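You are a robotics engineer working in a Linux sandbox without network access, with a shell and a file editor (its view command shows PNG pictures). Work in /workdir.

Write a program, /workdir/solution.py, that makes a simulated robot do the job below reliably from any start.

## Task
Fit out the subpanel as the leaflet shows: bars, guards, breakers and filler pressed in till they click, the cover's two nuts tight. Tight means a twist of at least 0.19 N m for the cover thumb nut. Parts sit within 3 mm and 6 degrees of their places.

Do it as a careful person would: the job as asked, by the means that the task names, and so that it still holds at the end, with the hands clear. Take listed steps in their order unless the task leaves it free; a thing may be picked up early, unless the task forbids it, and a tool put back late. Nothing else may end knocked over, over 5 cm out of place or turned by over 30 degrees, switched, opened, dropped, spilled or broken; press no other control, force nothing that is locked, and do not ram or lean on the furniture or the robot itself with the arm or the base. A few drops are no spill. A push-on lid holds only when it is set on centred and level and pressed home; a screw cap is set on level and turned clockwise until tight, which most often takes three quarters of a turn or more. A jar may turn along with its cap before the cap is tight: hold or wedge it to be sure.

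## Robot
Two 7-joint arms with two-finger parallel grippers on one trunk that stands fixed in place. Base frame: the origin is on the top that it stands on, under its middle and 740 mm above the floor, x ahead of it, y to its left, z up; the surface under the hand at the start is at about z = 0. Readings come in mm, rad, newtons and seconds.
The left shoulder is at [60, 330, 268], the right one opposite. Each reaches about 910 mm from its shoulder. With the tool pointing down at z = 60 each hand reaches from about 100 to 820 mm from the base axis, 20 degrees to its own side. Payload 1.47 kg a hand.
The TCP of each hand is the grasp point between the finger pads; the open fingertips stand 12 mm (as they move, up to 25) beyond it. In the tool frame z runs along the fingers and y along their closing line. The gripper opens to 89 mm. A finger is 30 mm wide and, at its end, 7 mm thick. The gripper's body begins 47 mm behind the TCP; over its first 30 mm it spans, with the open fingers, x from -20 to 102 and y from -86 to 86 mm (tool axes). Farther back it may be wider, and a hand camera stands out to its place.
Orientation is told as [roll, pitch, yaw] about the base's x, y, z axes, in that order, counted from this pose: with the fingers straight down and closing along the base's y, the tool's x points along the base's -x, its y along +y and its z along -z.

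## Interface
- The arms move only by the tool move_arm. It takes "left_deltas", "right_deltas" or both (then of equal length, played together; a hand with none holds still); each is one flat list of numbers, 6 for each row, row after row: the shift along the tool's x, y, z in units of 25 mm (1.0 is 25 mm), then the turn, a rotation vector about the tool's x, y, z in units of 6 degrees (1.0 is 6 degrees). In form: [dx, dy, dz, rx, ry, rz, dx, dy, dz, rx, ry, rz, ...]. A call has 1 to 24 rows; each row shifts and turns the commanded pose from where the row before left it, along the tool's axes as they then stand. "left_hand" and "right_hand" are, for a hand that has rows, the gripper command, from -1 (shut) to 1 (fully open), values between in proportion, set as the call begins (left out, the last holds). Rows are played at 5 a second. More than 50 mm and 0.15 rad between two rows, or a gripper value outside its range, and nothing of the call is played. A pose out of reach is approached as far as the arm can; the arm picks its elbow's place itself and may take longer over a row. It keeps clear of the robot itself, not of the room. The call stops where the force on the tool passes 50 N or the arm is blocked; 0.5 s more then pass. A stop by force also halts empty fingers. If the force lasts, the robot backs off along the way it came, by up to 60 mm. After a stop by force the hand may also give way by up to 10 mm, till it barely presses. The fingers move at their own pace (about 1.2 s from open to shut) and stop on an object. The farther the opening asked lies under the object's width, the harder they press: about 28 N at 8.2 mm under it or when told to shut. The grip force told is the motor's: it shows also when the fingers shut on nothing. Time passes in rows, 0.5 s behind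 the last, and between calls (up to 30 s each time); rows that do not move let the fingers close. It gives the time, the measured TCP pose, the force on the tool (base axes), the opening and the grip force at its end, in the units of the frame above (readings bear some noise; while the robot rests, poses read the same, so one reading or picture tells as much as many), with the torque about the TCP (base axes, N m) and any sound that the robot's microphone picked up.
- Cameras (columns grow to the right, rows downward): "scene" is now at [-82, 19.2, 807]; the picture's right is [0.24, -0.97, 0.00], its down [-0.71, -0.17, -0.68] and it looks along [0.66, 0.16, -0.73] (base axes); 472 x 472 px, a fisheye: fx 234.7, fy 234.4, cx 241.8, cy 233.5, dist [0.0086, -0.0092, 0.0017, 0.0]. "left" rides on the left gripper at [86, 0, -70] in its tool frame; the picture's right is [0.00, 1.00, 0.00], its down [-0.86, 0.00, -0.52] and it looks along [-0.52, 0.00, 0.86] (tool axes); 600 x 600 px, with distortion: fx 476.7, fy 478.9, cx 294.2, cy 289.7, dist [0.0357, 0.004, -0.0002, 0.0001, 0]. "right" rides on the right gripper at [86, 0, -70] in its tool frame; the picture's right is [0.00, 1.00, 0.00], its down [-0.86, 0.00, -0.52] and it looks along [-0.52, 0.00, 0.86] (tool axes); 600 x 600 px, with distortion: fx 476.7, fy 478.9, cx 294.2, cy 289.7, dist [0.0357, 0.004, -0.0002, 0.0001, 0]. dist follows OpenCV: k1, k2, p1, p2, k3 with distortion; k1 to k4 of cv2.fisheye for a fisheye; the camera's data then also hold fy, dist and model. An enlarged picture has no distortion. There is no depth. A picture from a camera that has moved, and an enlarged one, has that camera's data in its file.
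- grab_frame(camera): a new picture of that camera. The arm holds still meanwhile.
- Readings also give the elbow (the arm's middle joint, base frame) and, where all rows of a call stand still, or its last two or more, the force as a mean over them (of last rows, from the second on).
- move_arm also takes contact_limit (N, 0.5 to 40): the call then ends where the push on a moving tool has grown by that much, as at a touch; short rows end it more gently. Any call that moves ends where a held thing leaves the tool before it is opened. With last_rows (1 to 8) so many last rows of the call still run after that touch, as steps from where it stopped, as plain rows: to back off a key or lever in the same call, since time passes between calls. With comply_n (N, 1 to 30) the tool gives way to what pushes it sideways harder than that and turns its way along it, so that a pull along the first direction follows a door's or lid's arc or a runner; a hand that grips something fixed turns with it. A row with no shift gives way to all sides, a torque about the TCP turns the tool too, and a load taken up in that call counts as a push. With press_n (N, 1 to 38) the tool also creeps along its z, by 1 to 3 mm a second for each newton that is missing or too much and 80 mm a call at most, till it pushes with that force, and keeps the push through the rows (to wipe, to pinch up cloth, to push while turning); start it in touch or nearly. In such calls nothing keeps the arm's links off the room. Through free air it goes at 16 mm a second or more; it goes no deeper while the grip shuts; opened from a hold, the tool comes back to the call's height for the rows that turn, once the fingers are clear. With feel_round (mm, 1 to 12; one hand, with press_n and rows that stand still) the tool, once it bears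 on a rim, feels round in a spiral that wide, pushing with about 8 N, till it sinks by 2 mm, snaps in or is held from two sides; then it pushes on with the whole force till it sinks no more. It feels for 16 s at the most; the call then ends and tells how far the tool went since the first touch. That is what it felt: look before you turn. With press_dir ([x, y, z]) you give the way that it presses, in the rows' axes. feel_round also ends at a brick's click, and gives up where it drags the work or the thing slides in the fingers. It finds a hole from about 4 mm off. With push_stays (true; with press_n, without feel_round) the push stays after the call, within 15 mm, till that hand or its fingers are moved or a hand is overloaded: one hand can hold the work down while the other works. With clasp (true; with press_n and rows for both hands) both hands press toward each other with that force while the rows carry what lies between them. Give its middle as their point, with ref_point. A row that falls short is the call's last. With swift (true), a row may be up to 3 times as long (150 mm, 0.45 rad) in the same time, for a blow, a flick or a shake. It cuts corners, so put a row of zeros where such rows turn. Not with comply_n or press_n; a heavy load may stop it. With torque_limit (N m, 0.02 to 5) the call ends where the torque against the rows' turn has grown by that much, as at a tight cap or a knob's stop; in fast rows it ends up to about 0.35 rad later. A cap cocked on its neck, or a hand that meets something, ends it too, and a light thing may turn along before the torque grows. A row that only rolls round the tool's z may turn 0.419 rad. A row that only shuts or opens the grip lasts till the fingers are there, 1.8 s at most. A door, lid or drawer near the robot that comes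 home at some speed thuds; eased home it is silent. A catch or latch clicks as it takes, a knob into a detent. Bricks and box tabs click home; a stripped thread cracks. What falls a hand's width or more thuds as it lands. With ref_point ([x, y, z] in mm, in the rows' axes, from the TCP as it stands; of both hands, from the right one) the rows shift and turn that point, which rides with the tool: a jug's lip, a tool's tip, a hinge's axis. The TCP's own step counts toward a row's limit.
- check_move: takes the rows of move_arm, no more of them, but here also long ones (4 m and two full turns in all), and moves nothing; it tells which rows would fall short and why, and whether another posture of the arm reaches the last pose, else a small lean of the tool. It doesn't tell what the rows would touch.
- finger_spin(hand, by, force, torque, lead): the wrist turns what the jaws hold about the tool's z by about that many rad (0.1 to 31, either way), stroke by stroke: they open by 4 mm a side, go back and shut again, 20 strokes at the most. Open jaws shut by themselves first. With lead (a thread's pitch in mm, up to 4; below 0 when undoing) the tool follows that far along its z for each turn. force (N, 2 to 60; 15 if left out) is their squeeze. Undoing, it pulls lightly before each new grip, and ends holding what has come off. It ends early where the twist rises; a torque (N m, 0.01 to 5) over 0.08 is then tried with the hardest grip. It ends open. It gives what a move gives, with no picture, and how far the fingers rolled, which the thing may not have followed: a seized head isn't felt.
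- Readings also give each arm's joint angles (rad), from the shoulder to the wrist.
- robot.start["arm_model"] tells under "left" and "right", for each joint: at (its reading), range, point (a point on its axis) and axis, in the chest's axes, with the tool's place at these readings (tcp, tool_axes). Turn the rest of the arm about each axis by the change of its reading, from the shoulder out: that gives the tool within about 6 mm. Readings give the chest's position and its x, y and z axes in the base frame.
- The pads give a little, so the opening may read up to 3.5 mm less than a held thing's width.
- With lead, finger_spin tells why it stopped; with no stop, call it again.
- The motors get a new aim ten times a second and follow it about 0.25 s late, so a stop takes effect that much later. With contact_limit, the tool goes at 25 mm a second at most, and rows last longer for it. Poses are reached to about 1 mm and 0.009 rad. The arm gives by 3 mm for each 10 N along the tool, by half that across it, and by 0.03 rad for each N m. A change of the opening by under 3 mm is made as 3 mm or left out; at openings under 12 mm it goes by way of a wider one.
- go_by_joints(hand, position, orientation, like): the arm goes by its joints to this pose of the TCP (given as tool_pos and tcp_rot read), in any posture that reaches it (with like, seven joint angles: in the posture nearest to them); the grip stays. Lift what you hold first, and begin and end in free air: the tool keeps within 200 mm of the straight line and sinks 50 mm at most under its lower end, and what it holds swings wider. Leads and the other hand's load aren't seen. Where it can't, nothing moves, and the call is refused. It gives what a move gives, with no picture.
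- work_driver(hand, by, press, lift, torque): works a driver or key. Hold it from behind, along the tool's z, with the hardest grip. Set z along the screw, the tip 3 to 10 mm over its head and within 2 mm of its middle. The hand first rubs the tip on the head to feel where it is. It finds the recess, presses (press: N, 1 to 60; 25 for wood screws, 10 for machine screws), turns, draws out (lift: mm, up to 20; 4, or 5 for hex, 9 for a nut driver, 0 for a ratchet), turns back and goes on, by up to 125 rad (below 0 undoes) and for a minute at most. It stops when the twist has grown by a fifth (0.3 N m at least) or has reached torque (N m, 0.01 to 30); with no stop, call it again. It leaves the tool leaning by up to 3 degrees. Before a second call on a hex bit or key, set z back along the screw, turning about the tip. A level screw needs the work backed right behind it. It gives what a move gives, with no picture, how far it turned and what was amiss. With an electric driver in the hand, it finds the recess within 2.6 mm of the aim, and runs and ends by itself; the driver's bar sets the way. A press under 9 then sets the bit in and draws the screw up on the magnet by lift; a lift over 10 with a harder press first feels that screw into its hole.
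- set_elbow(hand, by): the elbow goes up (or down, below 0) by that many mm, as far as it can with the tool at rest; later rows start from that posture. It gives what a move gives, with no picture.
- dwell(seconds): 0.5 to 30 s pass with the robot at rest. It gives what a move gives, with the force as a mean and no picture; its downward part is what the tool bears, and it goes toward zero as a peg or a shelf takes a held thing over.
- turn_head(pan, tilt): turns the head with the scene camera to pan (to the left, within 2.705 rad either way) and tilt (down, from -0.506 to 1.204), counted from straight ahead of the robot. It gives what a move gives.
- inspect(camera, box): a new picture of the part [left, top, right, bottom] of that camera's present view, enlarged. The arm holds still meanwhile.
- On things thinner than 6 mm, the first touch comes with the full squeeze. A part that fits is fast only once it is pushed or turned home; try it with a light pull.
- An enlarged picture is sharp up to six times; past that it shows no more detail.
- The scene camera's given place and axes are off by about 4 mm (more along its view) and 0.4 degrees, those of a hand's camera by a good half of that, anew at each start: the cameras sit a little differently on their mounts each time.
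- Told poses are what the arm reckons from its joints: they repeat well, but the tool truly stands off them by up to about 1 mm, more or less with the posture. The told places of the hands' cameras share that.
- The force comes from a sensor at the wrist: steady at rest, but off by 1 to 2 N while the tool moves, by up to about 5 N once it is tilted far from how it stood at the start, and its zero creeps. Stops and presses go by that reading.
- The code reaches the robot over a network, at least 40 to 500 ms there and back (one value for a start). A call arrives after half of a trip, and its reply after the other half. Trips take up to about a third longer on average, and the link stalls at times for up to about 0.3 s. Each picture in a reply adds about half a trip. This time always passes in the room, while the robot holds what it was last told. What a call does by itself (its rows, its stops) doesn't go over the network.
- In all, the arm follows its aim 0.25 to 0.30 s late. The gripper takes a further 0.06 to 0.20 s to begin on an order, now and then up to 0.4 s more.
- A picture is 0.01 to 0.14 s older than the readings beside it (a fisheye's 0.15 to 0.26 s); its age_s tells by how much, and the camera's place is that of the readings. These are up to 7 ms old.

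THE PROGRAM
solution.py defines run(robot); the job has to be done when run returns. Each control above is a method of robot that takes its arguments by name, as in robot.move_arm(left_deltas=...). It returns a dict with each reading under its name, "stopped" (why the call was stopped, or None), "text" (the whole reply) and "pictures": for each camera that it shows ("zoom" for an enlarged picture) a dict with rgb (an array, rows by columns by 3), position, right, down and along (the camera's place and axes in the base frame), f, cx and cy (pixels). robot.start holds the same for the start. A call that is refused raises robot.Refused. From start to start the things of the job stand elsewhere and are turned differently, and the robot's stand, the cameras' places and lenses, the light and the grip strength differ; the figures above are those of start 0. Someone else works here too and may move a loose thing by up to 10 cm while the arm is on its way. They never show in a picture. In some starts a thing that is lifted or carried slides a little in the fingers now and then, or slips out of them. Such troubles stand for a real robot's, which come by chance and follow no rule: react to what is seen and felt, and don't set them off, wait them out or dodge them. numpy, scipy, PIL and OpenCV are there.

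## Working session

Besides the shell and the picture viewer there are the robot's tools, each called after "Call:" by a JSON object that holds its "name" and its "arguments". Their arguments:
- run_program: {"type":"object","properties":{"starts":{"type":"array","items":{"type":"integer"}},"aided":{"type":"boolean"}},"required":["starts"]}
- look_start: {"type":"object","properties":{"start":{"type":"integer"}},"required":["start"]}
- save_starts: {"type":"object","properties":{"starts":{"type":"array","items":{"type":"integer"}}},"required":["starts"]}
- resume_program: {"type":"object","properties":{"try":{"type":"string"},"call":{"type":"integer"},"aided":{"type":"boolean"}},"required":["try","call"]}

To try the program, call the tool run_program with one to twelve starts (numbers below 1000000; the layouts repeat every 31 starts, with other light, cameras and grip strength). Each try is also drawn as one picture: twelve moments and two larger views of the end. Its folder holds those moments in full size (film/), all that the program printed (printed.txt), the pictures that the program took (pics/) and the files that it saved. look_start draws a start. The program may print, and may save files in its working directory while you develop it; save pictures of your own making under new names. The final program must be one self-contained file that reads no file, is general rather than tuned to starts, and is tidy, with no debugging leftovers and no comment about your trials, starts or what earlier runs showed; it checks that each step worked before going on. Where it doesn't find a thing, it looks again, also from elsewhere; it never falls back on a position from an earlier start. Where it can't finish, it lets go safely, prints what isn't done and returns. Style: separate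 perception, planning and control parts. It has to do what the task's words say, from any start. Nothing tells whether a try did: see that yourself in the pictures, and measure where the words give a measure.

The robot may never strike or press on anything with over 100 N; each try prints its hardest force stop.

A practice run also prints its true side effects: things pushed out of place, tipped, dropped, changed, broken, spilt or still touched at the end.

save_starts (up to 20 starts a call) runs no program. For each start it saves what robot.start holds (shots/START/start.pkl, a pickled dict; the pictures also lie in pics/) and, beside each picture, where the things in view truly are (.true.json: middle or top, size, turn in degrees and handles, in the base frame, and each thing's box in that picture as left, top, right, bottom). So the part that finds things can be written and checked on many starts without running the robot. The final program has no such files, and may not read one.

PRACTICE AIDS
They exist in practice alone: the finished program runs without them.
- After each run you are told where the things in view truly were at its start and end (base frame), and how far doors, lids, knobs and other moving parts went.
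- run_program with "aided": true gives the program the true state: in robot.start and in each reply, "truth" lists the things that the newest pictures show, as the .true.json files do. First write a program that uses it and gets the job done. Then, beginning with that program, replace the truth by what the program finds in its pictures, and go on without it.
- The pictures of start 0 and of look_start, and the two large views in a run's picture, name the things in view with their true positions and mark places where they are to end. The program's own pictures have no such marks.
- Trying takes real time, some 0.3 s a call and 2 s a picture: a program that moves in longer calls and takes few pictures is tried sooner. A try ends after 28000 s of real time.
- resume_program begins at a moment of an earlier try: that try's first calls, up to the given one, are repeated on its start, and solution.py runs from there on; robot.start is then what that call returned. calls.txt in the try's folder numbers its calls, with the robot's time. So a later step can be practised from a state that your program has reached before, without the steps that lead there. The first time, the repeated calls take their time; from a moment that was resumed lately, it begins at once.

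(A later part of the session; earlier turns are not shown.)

Call:
{"name": "run_program", "arguments": {"starts": [0,1,2,3,4,5,6,7,8,9,10,11], "aided": true}}

```text
start 0: the program ran to its end; ended at 33 s after 24 calls; force stops 0; side effects: none; picture: runs/008_start0/film.png
truly, at the start (base frame, mm): subpanel cover middle [248.0, 107.0, 11.0], turned 173.0 degrees; neutral bar middle [523.0, 906.0, 7.0], turned 120.0 degrees; ground bar middle [184.0, 887.0, 7.0], turned -15.0 degrees; lug guard middle [151.0, 502.0, 10.0], turned -180.0 degrees; main breaker middle [581.0, 750.0, 25.0], turned -119.0 degrees; blue-handled breaker middle [258.0, 755.0, 12.0], turned 158.0 degrees; red-handled breaker middle [435.0, 873.0, 12.0], turned 31.0 degrees; red-handled breaker middle [468.0, 735.0, 12.0], turned -117.0 degrees; blue-handled breaker middle [152.0, 592.0, 12.0], turned 13.0 degrees; ground fault breaker middle [370.0, 713.0, 12.0], turned 31.0 degrees; filler plate middle [265.0, 867.0, 9.0], turned -45.0 degrees; cover thumb nut middle [339.0, 863.0, 7.0], turned -178.0 degrees; cover thumb nut middle [165.0, 785.0, 7.0], turned -43.0 degrees; blue pex pipe middle [380.0, -60.0, 53.0], turned -90.0 degrees; red pex pipe middle [380.0, -110.0, 53.0], turned -90.0 degrees; white pex pipe middle [380.0, -160.0, 53.0], turned -90.0 degrees
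truly, at the end (base frame, mm): subpanel cover middle [248.0, 107.0, 11.0], turned 173.0 degrees; ground bar middle [184.0, 887.0, 7.0], turned -15.0 degrees; lug guard middle [151.0, 502.0, 10.0], turned -180.0 degrees; main breaker middle [581.0, 750.0, 25.0], turned -119.0 degrees; blue-handled breaker middle [258.0, 755.0, 12.0], turned 158.0 degrees; blue-handled breaker middle [152.0, 592.0, 12.0], turned 13.0 degrees; filler plate middle [265.0, 867.0, 9.0], turned -45.0 degrees; cover thumb nut middle [165.0, 785.0, 7.0], turned -43.0 degrees

start 1: the program ran to its end; ended at 31 s after 24 calls; force stops 0; side effects: none; picture: runs/008_start1/film.png
truly, at the start (base frame, mm): subpanel cover middle [265.0, 33.0, 11.0], turned 22.0 degrees; neutral bar middle [158.0, 791.0, 7.0], turned 147.0 degrees; ground bar middle [40.0, 609.0, 7.0], turned -124.0 degrees; lug guard middle [466.0, 642.0, 10.0], turned -134.0 degrees; lug guard middle [433.0, 546.0, 10.0], turned -27.0 degrees; main breaker middle [462.0, 376.0, 25.0], turned 172.0 degrees; blue-handled breaker middle [512.0, 749.0, 12.0], turned 13.0 degrees; red-handled breaker middle [373.0, 742.0, 12.0], turned -64.0 degrees; red-handled breaker middle [416.0, 858.0, 12.0], turned 61.0 degrees; blue-handled breaker middle [271.0, 758.0, 12.0], turned 97.0 degrees; cover thumb nut middle [335.0, 616.0, 7.0], turned 174.0 degrees; blue pex pipe middle [380.0, -160.0, 53.0], turned -90.0 degrees; pipe stopper middle [320.0, -160.0, 26.0], turned -90.0 degrees; red pex pipe middle [380.0, -210.0, 53.0], turned -90.0 degrees; pipe stopper middle [320.0, -210.0, 26.0], turned -90.0 degrees; pipe block middle [350.0, -210.0, 13.0], turned -90.0 degrees
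truly, at the end (base frame, mm): subpanel cover middle [265.0, 33.0, 11.0], turned 22.0 degrees; neutral bar middle [158.0, 791.0, 7.0], turned 147.0 degrees; ground bar middle [40.0, 609.0, 7.0], turned -124.0 degrees; main breaker middle [462.0, 376.0, 25.0], turned 172.0 degrees; blue-handled breaker middle [271.0, 758.0, 12.0], turned 97.0 degrees; filler plate middle [141.0, 391.0, 9.0], turned 8.0 degrees; cover thumb nut middle [335.0, 616.0, 7.0], turned 174.0 degrees

start 2: the program ran to its end; ended at 27 s after 22 calls; force stops 0; side effects: none; picture: runs/008_start2/film.png
truly, at the start (base frame, mm): subpanel cover middle [328.0, -303.0, 11.0], turned 30.0 degrees; neutral bar middle [604.0, 394.0, 7.0], turned -90.0 degrees; ground bar middle [25.0, 98.0, 7.0], turned -51.0 degrees; lug guard middle [311.0, 220.0, 10.0], turned -44.0 degrees; lug guard middle [482.0, 221.0, 10.0], turned -99.0 degrees; main breaker middle [482.0, 132.0, 25.0], turned 66.0 degrees; blue-handled breaker middle [424.0, 347.0, 12.0], turned 119.0 degrees; red-handled breaker middle [277.0, 399.0, 12.0], turned -119.0 degrees; red-handled breaker middle [434.0, 484.0, 12.0], turned -157.0 degrees; blue-handled breaker middle [321.0, 519.0, 12.0], turned -68.0 degrees; ground fault breaker middle [487.0, -3.0, 12.0], turned -122.0 degrees; cover thumb nut middle [217.0, 307.0, 7.0], turned 114.0 degrees; cover thumb nut middle [376.0, 199.0, 7.0], turned -11.0 degrees; subpanel leaflet middle [634.0, 30.0, 133.0], turned -90.0 degrees
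truly, at the end (base frame, mm): subpanel cover middle [328.0, -303.0, 11.0], turned 30.0 degrees; neutral bar middle [604.0, 394.0, 7.0], turned -90.0 degrees; ground bar middle [25.0, 98.0, 7.0], turned -51.0 degrees; lug guard middle [311.0, 220.0, 10.0], turned -44.0 degrees; lug guard middle [482.0, 221.0, 10.0], turned -99.0 degrees; main breaker middle [482.0, 132.0, 25.0], turned 66.0 degrees; blue-handled breaker middle [424.0, 347.0, 12.0], turned 119.0 degrees; red-handled breaker middle [277.0, 399.0, 12.0], turned -119.0 degrees; red-handled breaker middle [434.0, 484.0, 12.0], turned -157.0 degrees; blue-handled breaker middle [321.0, 519.0, 12.0], turned -68.0 degrees; ground fault breaker middle [487.0, -3.0, 12.0], turned -122.0 degrees; filler plate middle [138.0, 420.0, 9.0], turned 139.0 degrees; cover thumb nut middle [217.0, 307.0, 7.0], turned 114.0 degrees; cover thumb nut middle [376.0, 199.0, 7.0], turned -11.0 degrees

start 3: the program ran to its end; ended at 34 s after 22 calls; force stops 0; side effects: none; picture: runs/008_start3/film.png
truly, at the start (base frame, mm): subpanel cover middle [287.0, -370.0, 11.0], turned -168.0 degrees; neutral bar middle [334.0, 186.0, 7.0], turned -69.0 degrees; ground bar middle [476.0, 26.0, 7.0], turned -124.0 degrees; lug guard middle [183.0, 19.0, 10.0], turned 153.0 degrees; lug guard middle [487.0, 386.0, 10.0], turned 178.0 degrees; main breaker middle [466.0, 164.0, 25.0], turned -29.0 degrees; blue-handled breaker middle [444.0, 282.0, 12.0], turned -156.0 degrees; red-handled breaker middle [308.0, 407.0, 12.0], turned 15.0 degrees; red-handled breaker middle [470.0, -89.0, 12.0], turned 97.0 degrees; blue-handled breaker middle [39.0, 200.0, 12.0], turned 161.0 degrees; ground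 fault breaker middle [627.0, 287.0, 12.0], turned 167.0 degrees; filler plate middle [144.0, 121.0, 9.0], turned 64.0 degrees; subpanel leaflet middle [634.0, -20.0, 133.0], turned -90.0 degrees
truly, at the end (base frame, mm): subpanel cover middle [287.0, -370.0, 11.0], turned -168.0 degrees; neutral bar middle [334.0, 186.0, 7.0], turned -69.0 degrees; ground bar middle [476.0, 26.0, 7.0], turned -124.0 degrees; lug guard middle [183.0, 19.0, 10.0], turned 153.0 degrees; lug guard middle [487.0, 386.0, 10.0], turned 178.0 degrees; main breaker middle [466.0, 164.0, 25.0], turned -29.0 degrees; blue-handled breaker middle [444.0, 282.0, 12.0], turned -156.0 degrees; red-handled breaker middle [308.0, 407.0, 12.0], turned 15.0 degrees; red-handled breaker middle [470.0, -89.0, 12.0], turned 97.0 degrees; blue-handled breaker middle [39.0, 200.0, 12.0], turned 161.0 degrees; ground fault breaker middle [627.0, 287.0, 12.0], turned 167.0 degrees; filler plate middle [144.0, 121.0, 9.0], turned 64.0 degrees; cover thumb nut middle [192.0, 283.0, 7.0], turned 35.0 degrees; cover thumb nut middle [250.0, 312.0, 7.0], turned -10.0 degrees

start 4: the program ran to its end; ended at 30 s after 24 calls; force stops 0; side effects: none; picture: runs/008_start4/film.png
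truly, at the start (base frame, mm): subpanel cover middle [281.0, 89.0, 11.0], turned 79.0 degrees; neutral bar middle [46.0, 450.0, 7.0], turned 62.0 degrees; ground bar middle [248.0, 604.0, 7.0], turned 0.0 degrees; lug guard middle [168.0, 551.0, 10.0], turned 154.0 degrees; main breaker middle [378.0, 652.0, 25.0], turned -156.0 degrees; blue-handled breaker middle [192.0, 849.0, 12.0], turned 19.0 degrees; red-handled breaker middle [294.0, 803.0, 37.0], turned 150.0 degrees; red-handled breaker middle [36.0, 684.0, 12.0], turned -126.0 degrees; blue-handled breaker middle [520.0, 715.0, 12.0], turned 157.0 degrees; ground fault breaker middle [400.0, 843.0, 12.0], turned -45.0 degrees; filler plate middle [421.0, 745.0, 9.0], turned -120.0 degrees; cover thumb nut middle [20.0, 812.0, 7.0], turned -103.0 degrees; cover thumb nut middle [317.0, 720.0, 7.0], turned 90.0 degrees; blue pex pipe middle [330.0, -110.0, 53.0], turned -90.0 degrees; red pex pipe middle [330.0, -160.0, 53.0], turned -90.0 degrees; white pex pipe middle [330.0, -210.0, 53.0], turned -90.0 degrees
truly, at the end (base frame, mm): subpanel cover middle [281.0, 89.0, 11.0], turned 79.0 degrees; neutral bar middle [46.0, 450.0, 7.0], turned 62.0 degrees; lug guard middle [451.0, 507.0, 10.0], turned 112.0 degrees; lug guard middle [168.0, 551.0, 10.0], turned 154.0 degrees; blue-handled breaker middle [192.0, 849.0, 12.0], turned 19.0 degrees; red-handled breaker middle [294.0, 803.0, 37.0], turned 150.0 degrees; red-handled breaker middle [36.0, 684.0, 12.0], turned -126.0 degrees; cover thumb nut middle [20.0, 812.0, 7.0], turned -103.0 degrees; cover thumb nut middle [317.0, 720.0, 7.0], turned 90.0 degrees

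start 5: the program ran to its end; ended at 30 s after 24 calls; force stops 0; side effects: none; picture: runs/008_start5/film.png
truly, at the start (base frame, mm): subpanel cover middle [303.0, -96.0, 11.0], turned -177.0 degrees; neutral bar middle [575.0, 579.0, 7.0], turned 170.0 degrees; ground bar middle [148.0, 345.0, 7.0], turned -88.0 degrees; lug guard middle [200.0, 350.0, 10.0], turned -152.0 degrees; lug guard middle [405.0, 627.0, 10.0], turned 125.0 degrees; main breaker middle [158.0, 658.0, 25.0], turned 59.0 degrees; blue-handled breaker middle [459.0, 340.0, 12.0], turned 153.0 degrees; red-handled breaker middle [97.0, 448.0, 12.0], turned -9.0 degrees; red-handled breaker middle [416.0, 488.0, 12.0], turned 15.0 degrees; blue-handled breaker middle [537.0, 689.0, 12.0], turned -94.0 degrees; ground fault breaker middle [277.0, 480.0, 12.0], turned 13.0 degrees; filler plate middle [42.0, 664.0, 9.0], turned 158.0 degrees; cover thumb nut middle [501.0, 258.0, 7.0], turned -36.0 degrees; cover thumb nut middle [375.0, 723.0, 7.0], turned 118.0 degrees; blue pex pipe middle [380.0, -260.0, 53.0], turned -90.0 degrees; subpanel leaflet middle [634.0, 280.0, 133.0], turned -90.0 degrees
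truly, at the end (base frame, mm): subpanel cover middle [303.0, -96.0, 11.0], turned -177.0 degrees; neutral bar middle [575.0, 579.0, 7.0], turned 170.0 degrees; ground bar middle [148.0, 345.0, 7.0], turned -88.0 degrees; lug guard middle [200.0, 350.0, 10.0], turned -152.0 degrees; main breaker middle [158.0, 658.0, 25.0], turned 59.0 degrees; blue-handled breaker middle [459.0, 340.0, 12.0], turned 153.0 degrees; red-handled breaker middle [97.0, 448.0, 12.0], turned -9.0 degrees; red-handled breaker middle [416.0, 488.0, 12.0], turned 15.0 degrees; blue-handled breaker middle [537.0, 689.0, 12.0], turned -94.0 degrees; ground fault breaker middle [277.0, 480.0, 12.0], turned 13.0 degrees; filler plate middle [42.0, 664.0, 9.0], turned 158.0 degrees; cover thumb nut middle [501.0, 258.0, 7.0], turned -36.0 degrees

start 6: the program ran to its end; ended at 30 s after 24 calls; force stops 0; side effects: none; picture: runs/008_start6/film.png
truly, at the start (base frame, mm): subpanel cover middle [299.0, 71.0, 11.0], turned -176.0 degrees; neutral bar middle [173.0, 638.0, 7.0], turned 48.0 degrees; ground bar middle [409.0, 814.0, 7.0], turned 146.0 degrees; lug guard middle [-1.0, 643.0, 10.0], turned 2.0 degrees; lug guard middle [28.0, 701.0, 10.0], turned 180.0 degrees; main breaker middle [384.0, 714.0, 25.0], turned -70.0 degrees; blue-handled breaker middle [295.0, 598.0, 14.0], turned 66.0 degrees; red-handled breaker middle [121.0, 478.0, 12.0], turned -37.0 degrees; red-handled breaker middle [421.0, 486.0, 12.0], turned -154.0 degrees; blue-handled breaker middle [396.0, 600.0, 12.0], turned 174.0 degrees; ground fault breaker middle [561.0, 828.0, 12.0], turned 12.0 degrees; filler plate middle [53.0, 802.0, 9.0], turned -153.0 degrees; cover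 thumb nut middle [216.0, 762.0, 7.0], turned 124.0 degrees; cover thumb nut middle [256.0, 711.0, 7.0], turned 168.0 degrees; blue pex pipe middle [330.0, -110.0, 53.0], turned -90.0 degrees; red pex pipe middle [330.0, -160.0, 53.0], turned -90.0 degrees
truly, at the end (base frame, mm): subpanel cover middle [299.0, 71.0, 11.0], turned -176.0 degrees; neutral bar middle [173.0, 638.0, 7.0], turned 48.0 degrees; lug guard middle [-1.0, 643.0, 10.0], turned 2.0 degrees; lug guard middle [28.0, 701.0, 10.0], turned 180.0 degrees; blue-handled breaker middle [295.0, 598.0, 14.0], turned 66.0 degrees; red-handled breaker middle [121.0, 478.0, 12.0], turned -37.0 degrees; red-handled breaker middle [421.0, 486.0, 12.0], turned -154.0 degrees; filler plate middle [53.0, 802.0, 9.0], turned -153.0 degrees; cover thumb nut middle [216.0, 762.0, 7.0], turned 124.0 degrees; cover thumb nut middle [256.0, 711.0, 7.0], turned 168.0 degrees

start 7: the program ran to its end; ended at 33 s after 22 calls; force stops 0; side effects: none; picture: runs/008_start7/film.png
truly, at the start (base frame, mm): subpanel cover middle [334.0, -336.0, 11.0], turned -172.0 degrees; neutral bar middle [331.0, 458.0, 7.0], turned 168.0 degrees; ground bar middle [362.0, 125.0, 7.0], turned -36.0 degrees; lug guard middle [206.0, -37.0, 10.0], turned -38.0 degrees; lug guard middle [277.0, 158.0, 10.0], turned 2.0 degrees; main breaker middle [542.0, 347.0, 25.0], turned -101.0 degrees; blue-handled breaker middle [420.0, 326.0, 12.0], turned 114.0 degrees; red-handled breaker middle [382.0, 216.0, 12.0], turned 7.0 degrees; red-handled breaker middle [115.0, 198.0, 12.0], turned 54.0 degrees; blue-handled breaker middle [496.0, 220.0, 12.0], turned -22.0 degrees; ground fault breaker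 middle [493.0, 83.0, 12.0], turned 58.0 degrees; filler plate middle [294.0, 257.0, 9.0], turned -32.0 degrees; subpanel leaflet middle [634.0, -20.0, 133.0], turned -90.0 degrees
truly, at the end (base frame, mm): subpanel cover middle [334.0, -336.0, 11.0], turned -172.0 degrees; neutral bar middle [331.0, 458.0, 7.0], turned 168.0 degrees; ground bar middle [362.0, 125.0, 7.0], turned -36.0 degrees; lug guard middle [206.0, -37.0, 10.0], turned -38.0 degrees; lug guard middle [277.0, 158.0, 10.0], turned 2.0 degrees; main breaker middle [542.0, 347.0, 25.0], turned -101.0 degrees; blue-handled breaker middle [420.0, 326.0, 12.0], turned 114.0 degrees; red-handled breaker middle [382.0, 216.0, 12.0], turned 7.0 degrees; red-handled breaker middle [115.0, 198.0, 12.0], turned 54.0 degrees; blue-handled breaker middle [496.0, 220.0, 12.0], turned -22.0 degrees; ground fault breaker middle [493.0, 83.0, 12.0], turned 58.0 degrees; filler plate middle [294.0, 257.0, 9.0], turned -32.0 degrees

start 8: the program ran to its end; ended at 33 s after 24 calls; force stops 0; side effects: none; picture: runs/008_start8/film.png
truly, at the start (base frame, mm): subpanel cover middle [347.0, -243.0, 11.0], turned 166.0 degrees; neutral bar middle [169.0, 283.0, 7.0], turned 39.0 degrees; ground bar middle [480.0, 63.0, 7.0], turned 12.0 degrees; lug guard middle [392.0, 239.0, 10.0], turned 122.0 degrees; lug guard middle [349.0, 462.0, 10.0], turned 142.0 degrees; main breaker middle [480.0, 156.0, 25.0], turned -23.0 degrees; blue-handled breaker middle [364.0, 326.0, 12.0], turned -152.0 degrees; red-handled breaker middle [579.0, 381.0, 12.0], turned 120.0 degrees; blue-handled breaker middle [436.0, 469.0, 12.0], turned 48.0 degrees; ground fault breaker middle [144.0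, 179.0, 12.0], turned 164.0 degrees; filler plate middle [460.0, 373.0, 9.0], turned 108.0 degrees; cover thumb nut middle [267.0, 283.0, 7.0], turned -180.0 degrees; subpanel leaflet middle [634.0, 80.0, 133.0], turned -90.0 degrees
truly, at the end (base frame, mm): subpanel cover middle [347.0, -243.0, 11.0], turned 166.0 degrees; neutral bar middle [169.0, 283.0, 7.0], turned 39.0 degrees; ground bar middle [480.0, 63.0, 7.0], turned 12.0 degrees; lug guard middle [349.0, 462.0, 10.0], turned 142.0 degrees; main breaker middle [480.0, 156.0, 25.0], turned -23.0 degrees; blue-handled breaker middle [364.0, 326.0, 12.0], turned -152.0 degrees; red-handled breaker middle [579.0, 381.0, 12.0], turned 120.0 degrees; red-handled breaker middle [128.0, 457.0, 12.0], turned -147.0 degrees; blue-handled breaker middle [436.0, 469.0, 12.0], turned 48.0 degrees; ground fault breaker middle [144.0, 179.0, 12.0], turned 164.0 degrees; filler plate middle [460.0, 373.0, 9.0], turned 108.0 degrees; cover thumb nut middle [267.0, 283.0, 7.0], turned -180.0 degrees; cover thumb nut middle [291.0, 440.0, 7.0], turned 92.0 degrees

start 9: the program ran to its end; ended at 33 s after 24 calls; force stops 0; side effects: none; picture: runs/008_start9/film.png
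truly, at the start (base frame, mm): subpanel cover middle [220.0, 88.0, 11.0], turned 162.0 degrees; neutral bar middle [293.0, 671.0, 7.0], turned -87.0 degrees; ground bar middle [486.0, 366.0, 7.0], turned 173.0 degrees; lug guard middle [424.0, 706.0, 10.0], turned 74.0 degrees; lug guard middle [198.0, 684.0, 10.0], turned -169.0 degrees; main breaker middle [494.0, 639.0, 25.0], turned 114.0 degrees; blue-handled breaker middle [265.0, 556.0, 12.0], turned -82.0 degrees; red-handled breaker middle [395.0, 785.0, 12.0], turned -155.0 degrees; red-handled breaker middle [440.0, 534.0, 12.0], turned 158.0 degrees; blue-handled breaker middle [152.0, 818.0, 12.0], turned -18.0 degrees; ground fault breaker middle [573.0, 746.0, 12.0], turned 92.0 degrees; filler plate middle [124.0, 552.0, 9.0], turned 171.0 degrees; cover thumb nut middle [40.0, 511.0, 7.0], turned 140.0 degrees; blue pex pipe middle [380.0, -160.0, 53.0], turned -90.0 degrees; red pex pipe middle [380.0, -210.0, 53.0], turned -90.0 degrees; pipe stopper middle [320.0, -160.0, 26.0], turned -90.0 degrees
truly, at the end (base frame, mm): subpanel cover middle [220.0, 88.0, 11.0], turned 162.0 degrees; neutral bar middle [293.0, 671.0, 7.0], turned -87.0 degrees; ground bar middle [486.0, 366.0, 7.0], turned 173.0 degrees; lug guard middle [198.0, 684.0, 10.0], turned -169.0 degrees; main breaker middle [494.0, 639.0, 25.0], turned 114.0 degrees; red-handled breaker middle [440.0, 534.0, 12.0], turned 158.0 degrees; blue-handled breaker middle [152.0, 818.0, 12.0], turned -18.0 degrees; filler plate middle [124.0, 552.0, 9.0], turned 171.0 degrees; cover thumb nut middle [40.0, 511.0, 7.0], turned 140.0 degrees

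start 10: the program ran to its end; ended at 32 s after 24 calls; force stops 0; side effects: none; picture: runs/008_start10/film.png
truly, at the start (base frame, mm): subpanel cover middle [461.0, 6.0, 11.0], turned -7.0 degrees; neutral bar middle [130.0, 599.0, 7.0], turned -55.0 degrees; ground bar middle [164.0, 345.0, 7.0], turned 12.0 degrees; lug guard middle [407.0, 547.0, 10.0], turned 163.0 degrees; lug guard middle [510.0, 847.0, 10.0], turned 30.0 degrees; main breaker middle [461.0, 626.0, 25.0], turned 39.0 degrees; blue-handled breaker middle [343.0, 742.0, 12.0], turned 116.0 degrees; red-handled breaker middle [449.0, 737.0, 12.0], turned -87.0 degrees; red-handled breaker middle [95.0, 483.0, 12.0], turned -33.0 degrees; blue-handled breaker middle [427.0, 840.0, 12.0], turned -160.0 degrees; ground fault breaker middle [501.0, 453.0, 12.0], turned 25.0 degrees; filler plate middle [336.0, 608.0, 9.0], turned -170.0 degrees; cover thumb nut middle [279.0, 535.0, 7.0], turned -42.0 degrees; cover thumb nut middle [321.0, 870.0, 7.0], turned 119.0 degrees; blue pex pipe middle [380.0, -160.0, 53.0], turned -90.0 degrees; pipe stopper middle [320.0, -160.0, 26.0], turned -90.0 degrees
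truly, at the end (base frame, mm): subpanel cover middle [461.0, 6.0, 11.0], turned -7.0 degrees; neutral bar middle [130.0, 599.0, 7.0], turned -55.0 degrees; ground bar middle [164.0, 345.0, 7.0], turned 12.0 degrees; blue-handled breaker middle [343.0, 742.0, 12.0], turned 116.0 degrees; red-handled breaker middle [95.0, 483.0, 12.0], turned -33.0 degrees; ground fault breaker middle [501.0, 453.0, 12.0], turned 25.0 degrees; filler plate middle [336.0, 608.0, 9.0], turned -170.0 degrees

start 11: the program ran to its end; ended at 29 s after 24 calls; force stops 0; side effects: none; picture: runs/008_start11/film.png
truly, at the start (base frame, mm): subpanel cover middle [217.0, -43.0, 11.0], turned -16.0 degrees; neutral bar middle [108.0, 660.0, 7.0], turned -108.0 degrees; ground bar middle [439.0, 722.0, 7.0], turned 107.0 degrees; lug guard middle [337.0, 447.0, 10.0], turned -123.0 degrees; lug guard middle [388.0, 427.0, 10.0], turned -49.0 degrees; main breaker middle [562.0, 562.0, 25.0], turned -139.0 degrees; blue-handled breaker middle [109.0, 505.0, 12.0], turned -173.0 degrees; red-handled breaker middle [328.0, 643.0, 12.0], turned 174.0 degrees; red-handled breaker middle [455.0, 568.0, 12.0], turned -162.0 degrees; blue-handled breaker middle [262.0, 527.0, 12.0], turned 41.0 degrees; ground fault breaker middle [476.0, 324.0, 12.0], turned 122.0 degrees; filler plate middle [230.0, 634.0, 9.0], turned 110.0 degrees; cover thumb nut middle [285.0, 443.0, 7.0], turned 22.0 degrees; subpanel leaflet middle [634.0, 280.0, 133.0], turned -90.0 degrees; blue pex pipe middle [380.0, -260.0, 53.0], turned -90.0 degrees; red pex pipe middle [380.0, -310.0, 53.0], turned -90.0 degrees
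truly, at the end (base frame, mm): subpanel cover middle [217.0, -43.0, 11.0], turned -16.0 degrees; neutral bar middle [108.0, 660.0, 7.0], turned -108.0 degrees; main breaker middle [562.0, 562.0, 25.0], turned -139.0 degrees; blue-handled breaker middle [109.0, 505.0, 12.0], turned -173.0 degrees; red-handled breaker middle [328.0, 643.0, 12.0], turned 174.0 degrees; red-handled breaker middle [455.0, 568.0, 12.0], turned -162.0 degrees; blue-handled breaker middle [262.0, 527.0, 12.0], turned 41.0 degrees; ground fault breaker middle [476.0, 324.0, 12.0], turned 122.0 degrees
```

```bash
cd /workdir; ls runs
```

```text
002_start1
004_start3
005_start3
006_start3
007_start5
008_start0
008_start1
008_start10
008_start11
008_start2
008_start3
008_start4
008_start5
008_start6
008_start7
008_start8
008_start9
```

Call:
{"name": "run_program", "arguments": {"starts": [12,13,14,15,16,17,18,19,20,21], "aided": true}}

```text
start 12: the program ran to its end; ended at 31 s after 24 calls; force stops 0; side effects: none; picture: runs/009_start12/film.png
truly, at the start (base frame, mm): subpanel cover middle [341.0, -51.0, 11.0], turned 159.0 degrees; neutral bar middle [410.0, 448.0, 7.0], turned -44.0 degrees; lug guard middle [216.0, 461.0, 10.0], turned -51.0 degrees; lug guard middle [275.0, 591.0, 10.0], turned -152.0 degrees; main breaker middle [547.0, 569.0, 25.0], turned 36.0 degrees; blue-handled breaker middle [524.0, 698.0, 12.0], turned -10.0 degrees; red-handled breaker middle [360.0, 709.0, 12.0], turned -16.0 degrees; red-handled breaker middle [111.0, 627.0, 12.0], turned 53.0 degrees; blue-handled breaker middle [399.0, 593.0, 12.0], turned 56.0 degrees; ground fault breaker middle [467.0, 157.0, 12.0], turned 158.0 degrees; cover thumb nut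 middle [475.0, 280.0, 7.0], turned 176.0 degrees; cover thumb nut middle [169.0, 707.0, 7.0], turned -151.0 degrees; blue pex pipe middle [380.0, -260.0, 53.0], turned -90.0 degrees; subpanel leaflet middle [634.0, 280.0, 133.0], turned -90.0 degrees
truly, at the end (base frame, mm): subpanel cover middle [341.0, -51.0, 11.0], turned 159.0 degrees; neutral bar middle [410.0, 448.0, 7.0], turned -44.0 degrees; ground bar middle [392.0, 516.0, 7.0], turned 179.0 degrees; lug guard middle [216.0, 461.0, 10.0], turned -51.0 degrees; main breaker middle [547.0, 569.0, 25.0], turned 36.0 degrees; red-handled breaker middle [360.0, 709.0, 12.0], turned -16.0 degrees; red-handled breaker middle [111.0, 627.0, 12.0], turned 53.0 degrees; ground fault breaker middle [467.0, 157.0, 12.0], turned 158.0 degrees; filler plate middle [152.0, 439.0, 9.0], turned 150.0 degrees; cover thumb nut middle [475.0, 280.0, 7.0], turned 176.0 degrees; cover thumb nut middle [169.0, 707.0, 7.0], turned -151.0 degrees

start 13: the program ran to its end; ended at 37 s after 24 calls; force stops 0; side effects: none; picture: runs/009_start13/film.png
truly, at the start (base frame, mm): subpanel cover middle [340.0, -249.0, 11.0], turned 157.0 degrees; neutral bar middle [175.0, 291.0, 7.0], turned 127.0 degrees; ground bar middle [460.0, 544.0, 7.0], turned -68.0 degrees; lug guard middle [449.0, 443.0, 10.0], turned -20.0 degrees; main breaker middle [547.0, 483.0, 25.0], turned -122.0 degrees; blue-handled breaker middle [444.0, 327.0, 12.0], turned -145.0 degrees; red-handled breaker middle [286.0, 501.0, 12.0], turned 180.0 degrees; red-handled breaker middle [54.0, 147.0, 12.0], turned 146.0 degrees; blue-handled breaker middle [463.0, 214.0, 37.0], turned -33.0 degrees; ground fault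 breaker middle [318.0, 373.0, 12.0], turned -152.0 degrees; cover thumb nut middle [472.0, 40.0, 7.0], turned -65.0 degrees; subpanel leaflet middle [634.0, 80.0, 133.0], turned -90.0 degrees
truly, at the end (base frame, mm): subpanel cover middle [340.0, -249.0, 11.0], turned 157.0 degrees; neutral bar middle [175.0, 291.0, 7.0], turned 127.0 degrees; ground bar middle [460.0, 544.0, 7.0], turned -68.0 degrees; lug guard middle [449.0, 443.0, 10.0], turned -20.0 degrees; lug guard middle [179.0, 553.0, 10.0], turned -176.0 degrees; main breaker middle [547.0, 483.0, 25.0], turned -122.0 degrees; blue-handled breaker middle [444.0, 327.0, 12.0], turned -145.0 degrees; red-handled breaker middle [286.0, 501.0, 12.0], turned 180.0 degrees; red-handled breaker middle [54.0, 147.0, 12.0], turned 146.0 degrees; blue-handled breaker middle [463.0, 214.0, 37.0], turned -33.0 degrees; ground fault breaker middle [318.0, 373.0, 12.0], turned -152.0 degrees; filler plate middle [157.0, 476.0, 9.0], turned -87.0 degrees

start 14: the program ran to its end; ended at 33 s after 24 calls; force stops 0; side effects: none; picture: runs/009_start14/film.png
truly, at the start (base frame, mm): subpanel cover middle [333.0, -169.0, 11.0], turned -30.0 degrees; neutral bar middle [203.0, 639.0, 7.0], turned -11.0 degrees; ground bar middle [542.0, 482.0, 7.0], turned 135.0 degrees; lug guard middle [430.0, 420.0, 10.0], turned -139.0 degrees; lug guard middle [382.0, 453.0, 10.0], turned 106.0 degrees; main breaker middle [460.0, 631.0, 25.0], turned 179.0 degrees; blue-handled breaker middle [432.0, 332.0, 12.0], turned -75.0 degrees; red-handled breaker middle [287.0, 504.0, 12.0], turned 125.0 degrees; red-handled breaker middle [221.0, 395.0, 12.0], turned -177.0 degrees; blue-handled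 breaker middle [361.0, 615.0, 12.0], turned -174.0 degrees; ground fault breaker middle [58.0, 611.0, 12.0], turned -64.0 degrees; filler plate middle [318.0, 407.0, 9.0], turned -68.0 degrees; cover thumb nut middle [68.0, 484.0, 7.0], turned 174.0 degrees; subpanel leaflet middle [634.0, 180.0, 133.0], turned -90.0 degrees
truly, at the end (base frame, mm): subpanel cover middle [333.0, -169.0, 11.0], turned -30.0 degrees; neutral bar middle [203.0, 639.0, 7.0], turned -11.0 degrees; ground bar middle [542.0, 482.0, 7.0], turned 135.0 degrees; lug guard middle [382.0, 453.0, 10.0], turned 106.0 degrees; main breaker middle [460.0, 631.0, 25.0], turned 179.0 degrees; blue-handled breaker middle [432.0, 332.0, 12.0], turned -75.0 degrees; red-handled breaker middle [287.0, 504.0, 12.0], turned 125.0 degrees; red-handled breaker middle [221.0, 395.0, 12.0], turned -177.0 degrees; blue-handled breaker middle [361.0, 615.0, 12.0], turned -174.0 degrees; ground fault breaker middle [58.0, 611.0, 12.0], turned -64.0 degrees; filler plate middle [318.0, 407.0, 9.0], turned -68.0 degrees; cover thumb nut middle [68.0, 484.0, 7.0], turned 174.0 degrees

start 15: the program ran to its end; ended at 31 s after 24 calls; force stops 0; side effects: none; picture: runs/009_start15/film.png
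truly, at the start (base frame, mm): subpanel cover middle [286.0, 122.0, 11.0], turned 21.0 degrees; neutral bar middle [10.0, 507.0, 7.0], turned -142.0 degrees; ground bar middle [122.0, 444.0, 7.0], turned -27.0 degrees; lug guard middle [262.0, 708.0, 10.0], turned 84.0 degrees; lug guard middle [224.0, 816.0, 10.0], turned -131.0 degrees; main breaker middle [369.0, 694.0, 25.0], turned -106.0 degrees; blue-handled breaker middle [254.0, 607.0, 12.0], turned 120.0 degrees; red-handled breaker middle [491.0, 896.0, 12.0], turned 47.0 degrees; red-handled breaker middle [350.0, 842.0, 12.0], turned 5.0 degrees; blue-handled breaker middle [411.0, 543.0, 12.0], turned -179.0 degrees; ground fault breaker middle [2.0, 673.0, 12.0], turned -107.0 degrees; filler plate middle [90.0, 784.0, 9.0], turned 138.0 degrees; cover thumb nut middle [158.0, 702.0, 7.0], turned 9.0 degrees; cover thumb nut middle [327.0, 584.0, 7.0], turned -26.0 degrees; blue pex pipe middle [330.0, -110.0, 53.0], turned -90.0 degrees; red pex pipe middle [330.0, -160.0, 53.0], turned -90.0 degrees
truly, at the end (base frame, mm): subpanel cover middle [286.0, 122.0, 11.0], turned 21.0 degrees; neutral bar middle [10.0, 507.0, 7.0], turned -142.0 degrees; ground bar middle [122.0, 444.0, 7.0], turned -27.0 degrees; lug guard middle [262.0, 708.0, 10.0], turned 84.0 degrees; lug guard middle [224.0, 816.0, 10.0], turned -131.0 degrees; blue-handled breaker middle [411.0, 543.0, 12.0], turned -179.0 degrees; ground fault breaker middle [2.0, 673.0, 12.0], turned -107.0 degrees; filler plate middle [90.0, 784.0, 9.0], turned 138.0 degrees; cover thumb nut middle [158.0, 702.0, 7.0], turned 9.0 degrees; cover thumb nut middle [327.0, 584.0, 7.0], turned -26.0 degrees

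start 16: the program ran to its end; ended at 33 s after 24 calls; force stops 0; side effects: none; picture: runs/009_start16/film.png
truly, at the start (base frame, mm): subpanel cover middle [282.0, -274.0, 11.0], turned -165.0 degrees; neutral bar middle [310.0, 392.0, 7.0], turned 90.0 degrees; ground bar middle [147.0, 209.0, 7.0], turned 142.0 degrees; lug guard middle [136.0, 70.0, 10.0], turned 91.0 degrees; lug guard middle [521.0, 371.0, 10.0], turned 166.0 degrees; main breaker middle [398.0, 378.0, 25.0], turned 31.0 degrees; blue-handled breaker middle [438.0, 264.0, 12.0], turned 154.0 degrees; red-handled breaker middle [576.0, 493.0, 12.0], turned 75.0 degrees; red-handled breaker middle [292.0, 255.0, 12.0], turned 25.0 degrees; blue-handled breaker middle [367.0, 528.0, 12.0], turned 12.0 degrees; cover thumb nut middle [478.0, 150.0, 7.0], turned -173.0 degrees; cover thumb nut middle [365.0, 216.0, 7.0], turned -124.0 degrees; subpanel leaflet middle [618.0, 114.0, 133.0], turned -92.0 degrees
truly, at the end (base frame, mm): subpanel cover middle [282.0, -274.0, 11.0], turned -165.0 degrees; neutral bar middle [310.0, 392.0, 7.0], turned 90.0 degrees; ground bar middle [147.0, 209.0, 7.0], turned 142.0 degrees; lug guard middle [136.0, 70.0, 10.0], turned 91.0 degrees; main breaker middle [398.0, 378.0, 25.0], turned 31.0 degrees; blue-handled breaker middle [438.0, 264.0, 12.0], turned 154.0 degrees; red-handled breaker middle [576.0, 493.0, 12.0], turned 75.0 degrees; red-handled breaker middle [292.0, 255.0, 12.0], turned 25.0 degrees; blue-handled breaker middle [367.0, 528.0, 12.0], turned 12.0 degrees; ground fault breaker middle [170.0, 478.0, 12.0], turned -104.0 degrees; cover thumb nut middle [478.0, 150.0, 7.0], turned -173.0 degrees

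start 17: the program ran to its end; ended at 33 s after 24 calls; force stops 0; side effects: none; picture: runs/009_start17/film.png
truly, at the start (base frame, mm): subpanel cover middle [311.0, -474.0, 11.0], turned -14.0 degrees; neutral bar middle [456.0, 164.0, 7.0], turned -107.0 degrees; ground bar middle [341.0, 202.0, 7.0], turned -168.0 degrees; lug guard middle [624.0, 197.0, 10.0], turned 5.0 degrees; lug guard middle [187.0, 221.0, 10.0], turned -113.0 degrees; main breaker middle [478.0, 42.0, 25.0], turned -168.0 degrees; blue-handled breaker middle [137.0, -110.0, 12.0], turned 143.0 degrees; red-handled breaker middle [248.0, 383.0, 12.0], turned 90.0 degrees; red-handled breaker middle [456.0, 346.0, 12.0], turned 84.0 degrees; blue-handled breaker middle [313.0, 98.0, 12.0], turned 80.0 degrees; ground fault breaker middle [49.0, 194.0, 12.0], turned -92.0 degrees; filler plate middle [213.0, 154.0, 9.0], turned -32.0 degrees; cover thumb nut middle [471.0, -245.0, 7.0], turned -154.0 degrees; subpanel leaflet middle [634.0, -120.0, 133.0], turned -90.0 degrees; pipe block middle [350.0, -710.0, 13.0], turned -90.0 degrees
truly, at the end (base frame, mm): subpanel cover middle [311.0, -474.0, 11.0], turned -14.0 degrees; neutral bar middle [456.0, 164.0, 7.0], turned -107.0 degrees; ground bar middle [341.0, 202.0, 7.0], turned -168.0 degrees; lug guard middle [187.0, 221.0, 10.0], turned -113.0 degrees; main breaker middle [478.0, 42.0, 25.0], turned -168.0 degrees; blue-handled breaker middle [137.0, -110.0, 12.0], turned 143.0 degrees; red-handled breaker middle [248.0, 383.0, 12.0], turned 90.0 degrees; red-handled breaker middle [456.0, 346.0, 12.0], turned 84.0 degrees; blue-handled breaker middle [313.0, 98.0, 12.0], turned 80.0 degrees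; ground fault breaker middle [49.0, 194.0, 12.0], turned -92.0 degrees; filler plate middle [213.0, 154.0, 9.0], turned -32.0 degrees; cover thumb nut middle [471.0, -245.0, 7.0], turned -154.0 degrees; cover thumb nut middle [231.0, 54.0, 7.0], turned -125.0 degrees

start 18: the program ran to its end; ended at 31 s after 22 calls; force stops 0; side effects: none; picture: runs/009_start18/film.png
truly, at the start (base frame, mm): subpanel cover middle [298.0, -392.0, 11.0], turned -173.0 degrees; neutral bar middle [412.0, 183.0, 7.0], turned 120.0 degrees; ground bar middle [547.0, 245.0, 7.0], turned -135.0 degrees; lug guard middle [404.0, 304.0, 10.0], turned 24.0 degrees; lug guard middle [473.0, 69.0, 10.0], turned 66.0 degrees; main breaker middle [185.0, 268.0, 25.0], turned -164.0 degrees; blue-handled breaker middle [138.0, -30.0, 12.0], turned -41.0 degrees; red-handled breaker middle [299.0, 174.0, 12.0], turned -54.0 degrees; red-handled breaker middle [220.0, -12.0, 37.0], turned -179.0 degrees; blue-handled breaker middle [333.0, 401.0, 12.0], turned 128.0 degrees; ground fault breaker middle [471.0, -7.0, 12.0], turned 107.0 degrees; filler plate middle [218.0, 455.0, 9.0], turned 98.0 degrees; cover thumb nut middle [153.0, 106.0, 7.0], turned 176.0 degrees; cover thumb nut middle [534.0, 338.0, 7.0], turned -72.0 degrees; subpanel leaflet middle [628.0, -25.0, 133.0], turned -89.0 degrees
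truly, at the end (base frame, mm): subpanel cover middle [298.0, -392.0, 11.0], turned -173.0 degrees; neutral bar middle [412.0, 183.0, 7.0], turned 120.0 degrees; ground bar middle [547.0, 245.0, 7.0], turned -135.0 degrees; lug guard middle [404.0, 304.0, 10.0], turned 24.0 degrees; lug guard middle [473.0, 69.0, 10.0], turned 66.0 degrees; main breaker middle [185.0, 268.0, 25.0], turned -164.0 degrees; blue-handled breaker middle [138.0, -30.0, 12.0], turned -41.0 degrees; red-handled breaker middle [299.0, 174.0, 12.0], turned -54.0 degrees; red-handled breaker middle [220.0, -12.0, 37.0], turned -179.0 degrees; blue-handled breaker middle [333.0, 401.0, 12.0], turned 128.0 degrees; ground fault breaker middle [471.0, -7.0, 12.0], turned 107.0 degrees; filler plate middle [218.0, 455.0, 9.0], turned 98.0 degrees; cover thumb nut middle [153.0, 106.0, 7.0], turned 176.0 degrees; cover thumb nut middle [534.0, 338.0, 7.0], turned -72.0 degrees

start 19: the program ran to its end; ended at 31 s after 24 calls; force stops 0; side effects: none; picture: runs/009_start19/film.png
truly, at the start (base frame, mm): subpanel cover middle [294.0, -475.0, 11.0], turned 86.0 degrees; neutral bar middle [413.0, 351.0, 7.0], turned -163.0 degrees; ground bar middle [361.0, 69.0, 7.0], turned -85.0 degrees; lug guard middle [211.0, 299.0, 10.0], turned 33.0 degrees; lug guard middle [201.0, -142.0, 10.0], turned 159.0 degrees; main breaker middle [366.0, 257.0, 25.0], turned -35.0 degrees; blue-handled breaker middle [191.0, 99.0, 12.0], turned -157.0 degrees; red-handled breaker middle [435.0, 142.0, 12.0], turned 20.0 degrees; red-handled breaker middle [435.0, 38.0, 12.0], turned -102.0 degrees; blue-handled breaker middle [545.0, 173.0, 12.0], turned -163.0 degrees;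 ground fault breaker middle [121.0, 208.0, 12.0], turned -133.0 degrees; filler plate middle [278.0, 317.0, 9.0], turned -9.0 degrees; cover thumb nut middle [289.0, 105.0, 7.0], turned -114.0 degrees; cover thumb nut middle [545.0, 282.0, 7.0], turned 64.0 degrees; subpanel leaflet middle [618.0, -96.0, 133.0], turned -89.0 degrees
truly, at the end (base frame, mm): subpanel cover middle [294.0, -475.0, 11.0], turned 86.0 degrees; neutral bar middle [413.0, 351.0, 7.0], turned -163.0 degrees; ground bar middle [361.0, 69.0, 7.0], turned -85.0 degrees; lug guard middle [211.0, 299.0, 10.0], turned 33.0 degrees; lug guard middle [201.0, -142.0, 10.0], turned 159.0 degrees; main breaker middle [366.0, 257.0, 25.0], turned -35.0 degrees; blue-handled breaker middle [191.0, 99.0, 12.0], turned -157.0 degrees; red-handled breaker middle [435.0, 142.0, 12.0], turned 20.0 degrees; red-handled breaker middle [435.0, 38.0, 12.0], turned -102.0 degrees; blue-handled breaker middle [545.0, 173.0, 12.0], turned -163.0 degrees; ground fault breaker middle [121.0, 208.0, 12.0], turned -133.0 degrees; filler plate middle [278.0, 317.0, 9.0], turned -9.0 degrees; cover thumb nut middle [289.0, 105.0, 7.0], turned -114.0 degrees

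start 20: the program ran to its end; ended at 35 s after 24 calls; force stops 0; side effects: none; picture: runs/009_start20/film.png
truly, at the start (base frame, mm): subpanel cover middle [322.0, -62.0, 11.0], turned -28.0 degrees; neutral bar middle [338.0, 540.0, 7.0], turned -65.0 degrees; ground bar middle [188.0, 336.0, 7.0], turned 91.0 degrees; lug guard middle [401.0, 557.0, 10.0], turned -112.0 degrees; main breaker middle [474.0, 483.0, 25.0], turned -59.0 degrees; blue-handled breaker middle [316.0, 751.0, 12.0], turned 49.0 degrees; red-handled breaker middle [217.0, 481.0, 12.0], turned -60.0 degrees; red-handled breaker middle [343.0, 448.0, 37.0], turned -76.0 degrees; blue-handled breaker middle [29.0, 656.0, 12.0], turned 37.0 degrees; ground fault breaker middle [415.0, 752.0, 12.0], turned -128.0 degrees; filler plate middle [515.0, 624.0, 9.0], turned 81.0 degrees; cover thumb nut middle [224.0, 578.0, 7.0], turned -110.0 degrees; cover thumb nut middle [469.0, 279.0, 7.0], turned -143.0 degrees; blue pex pipe middle [380.0, -260.0, 53.0], turned -90.0 degrees
truly, at the end (base frame, mm): subpanel cover middle [322.0, -62.0, 11.0], turned -28.0 degrees; neutral bar middle [338.0, 540.0, 7.0], turned -65.0 degrees; ground bar middle [188.0, 336.0, 7.0], turned 91.0 degrees; lug guard middle [492.0, 371.0, 10.0], turned 119.0 degrees; main breaker middle [474.0, 483.0, 25.0], turned -59.0 degrees; blue-handled breaker middle [316.0, 751.0, 12.0], turned 49.0 degrees; red-handled breaker middle [217.0, 481.0, 12.0], turned -60.0 degrees; red-handled breaker middle [343.0, 448.0, 37.0], turned -76.0 degrees; blue-handled breaker middle [29.0, 656.0, 12.0], turned 37.0 degrees; filler plate middle [515.0, 624.0, 9.0], turned 81.0 degrees;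 cover thumb nut middle [469.0, 279.0, 7.0], turned -143.0 degrees

start 21: the program ran to its end; ended at 29 s after 24 calls; force stops 0; side effects: none; picture: runs/009_start21/film.png
truly, at the start (base frame, mm): subpanel cover middle [277.0, -417.0, 11.0], turned -168.0 degrees; neutral bar middle [278.0, 188.0, 7.0], turned 59.0 degrees; ground bar middle [481.0, -14.0, 7.0], turned 61.0 degrees; lug guard middle [389.0, 194.0, 10.0], turned -3.0 degrees; lug guard middle [445.0, 194.0, 10.0], turned -108.0 degrees; main breaker middle [413.0, 317.0, 25.0], turned -77.0 degrees; blue-handled breaker middle [301.0, 315.0, 12.0], turned -98.0 degrees; red-handled breaker middle [646.0, 256.0, 12.0], turned -94.0 degrees; red-handled breaker middle [464.0, -149.0, 12.0], turned -117.0 degrees; blue-handled breaker middle [171.0, 175.0, 12.0], turned 40.0 degrees; ground fault breaker middle [388.0, 85.0, 12.0], turned -71.0 degrees; filler plate middle [607.0, 158.0, 9.0], turned -138.0 degrees; subpanel leaflet middle [634.0, -120.0, 133.0], turned -90.0 degrees
truly, at the end (base frame, mm): subpanel cover middle [277.0, -417.0, 11.0], turned -168.0 degrees; neutral bar middle [278.0, 188.0, 7.0], turned 59.0 degrees; ground bar middle [481.0, -14.0, 7.0], turned 61.0 degrees; lug guard middle [389.0, 194.0, 10.0], turned -3.0 degrees; lug guard middle [445.0, 194.0, 10.0], turned -108.0 degrees; main breaker middle [413.0, 317.0, 25.0], turned -77.0 degrees; blue-handled breaker middle [301.0, 315.0, 12.0], turned -98.0 degrees; red-handled breaker middle [646.0, 256.0, 12.0], turned -94.0 degrees; red-handled breaker middle [464.0, -149.0, 12.0], turned -117.0 degrees; blue-handled breaker middle [171.0, 175.0, 12.0], turned 40.0 degrees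; ground fault breaker middle [388.0, 85.0, 12.0], turned -71.0 degrees; filler plate middle [607.0, 158.0, 9.0], turned -138.0 degrees; cover thumb nut middle [169.0, -259.0, 7.0], turned -128.0 degrees; cover thumb nut middle [254.0, 100.0, 7.0], turned 107.0 degrees
```

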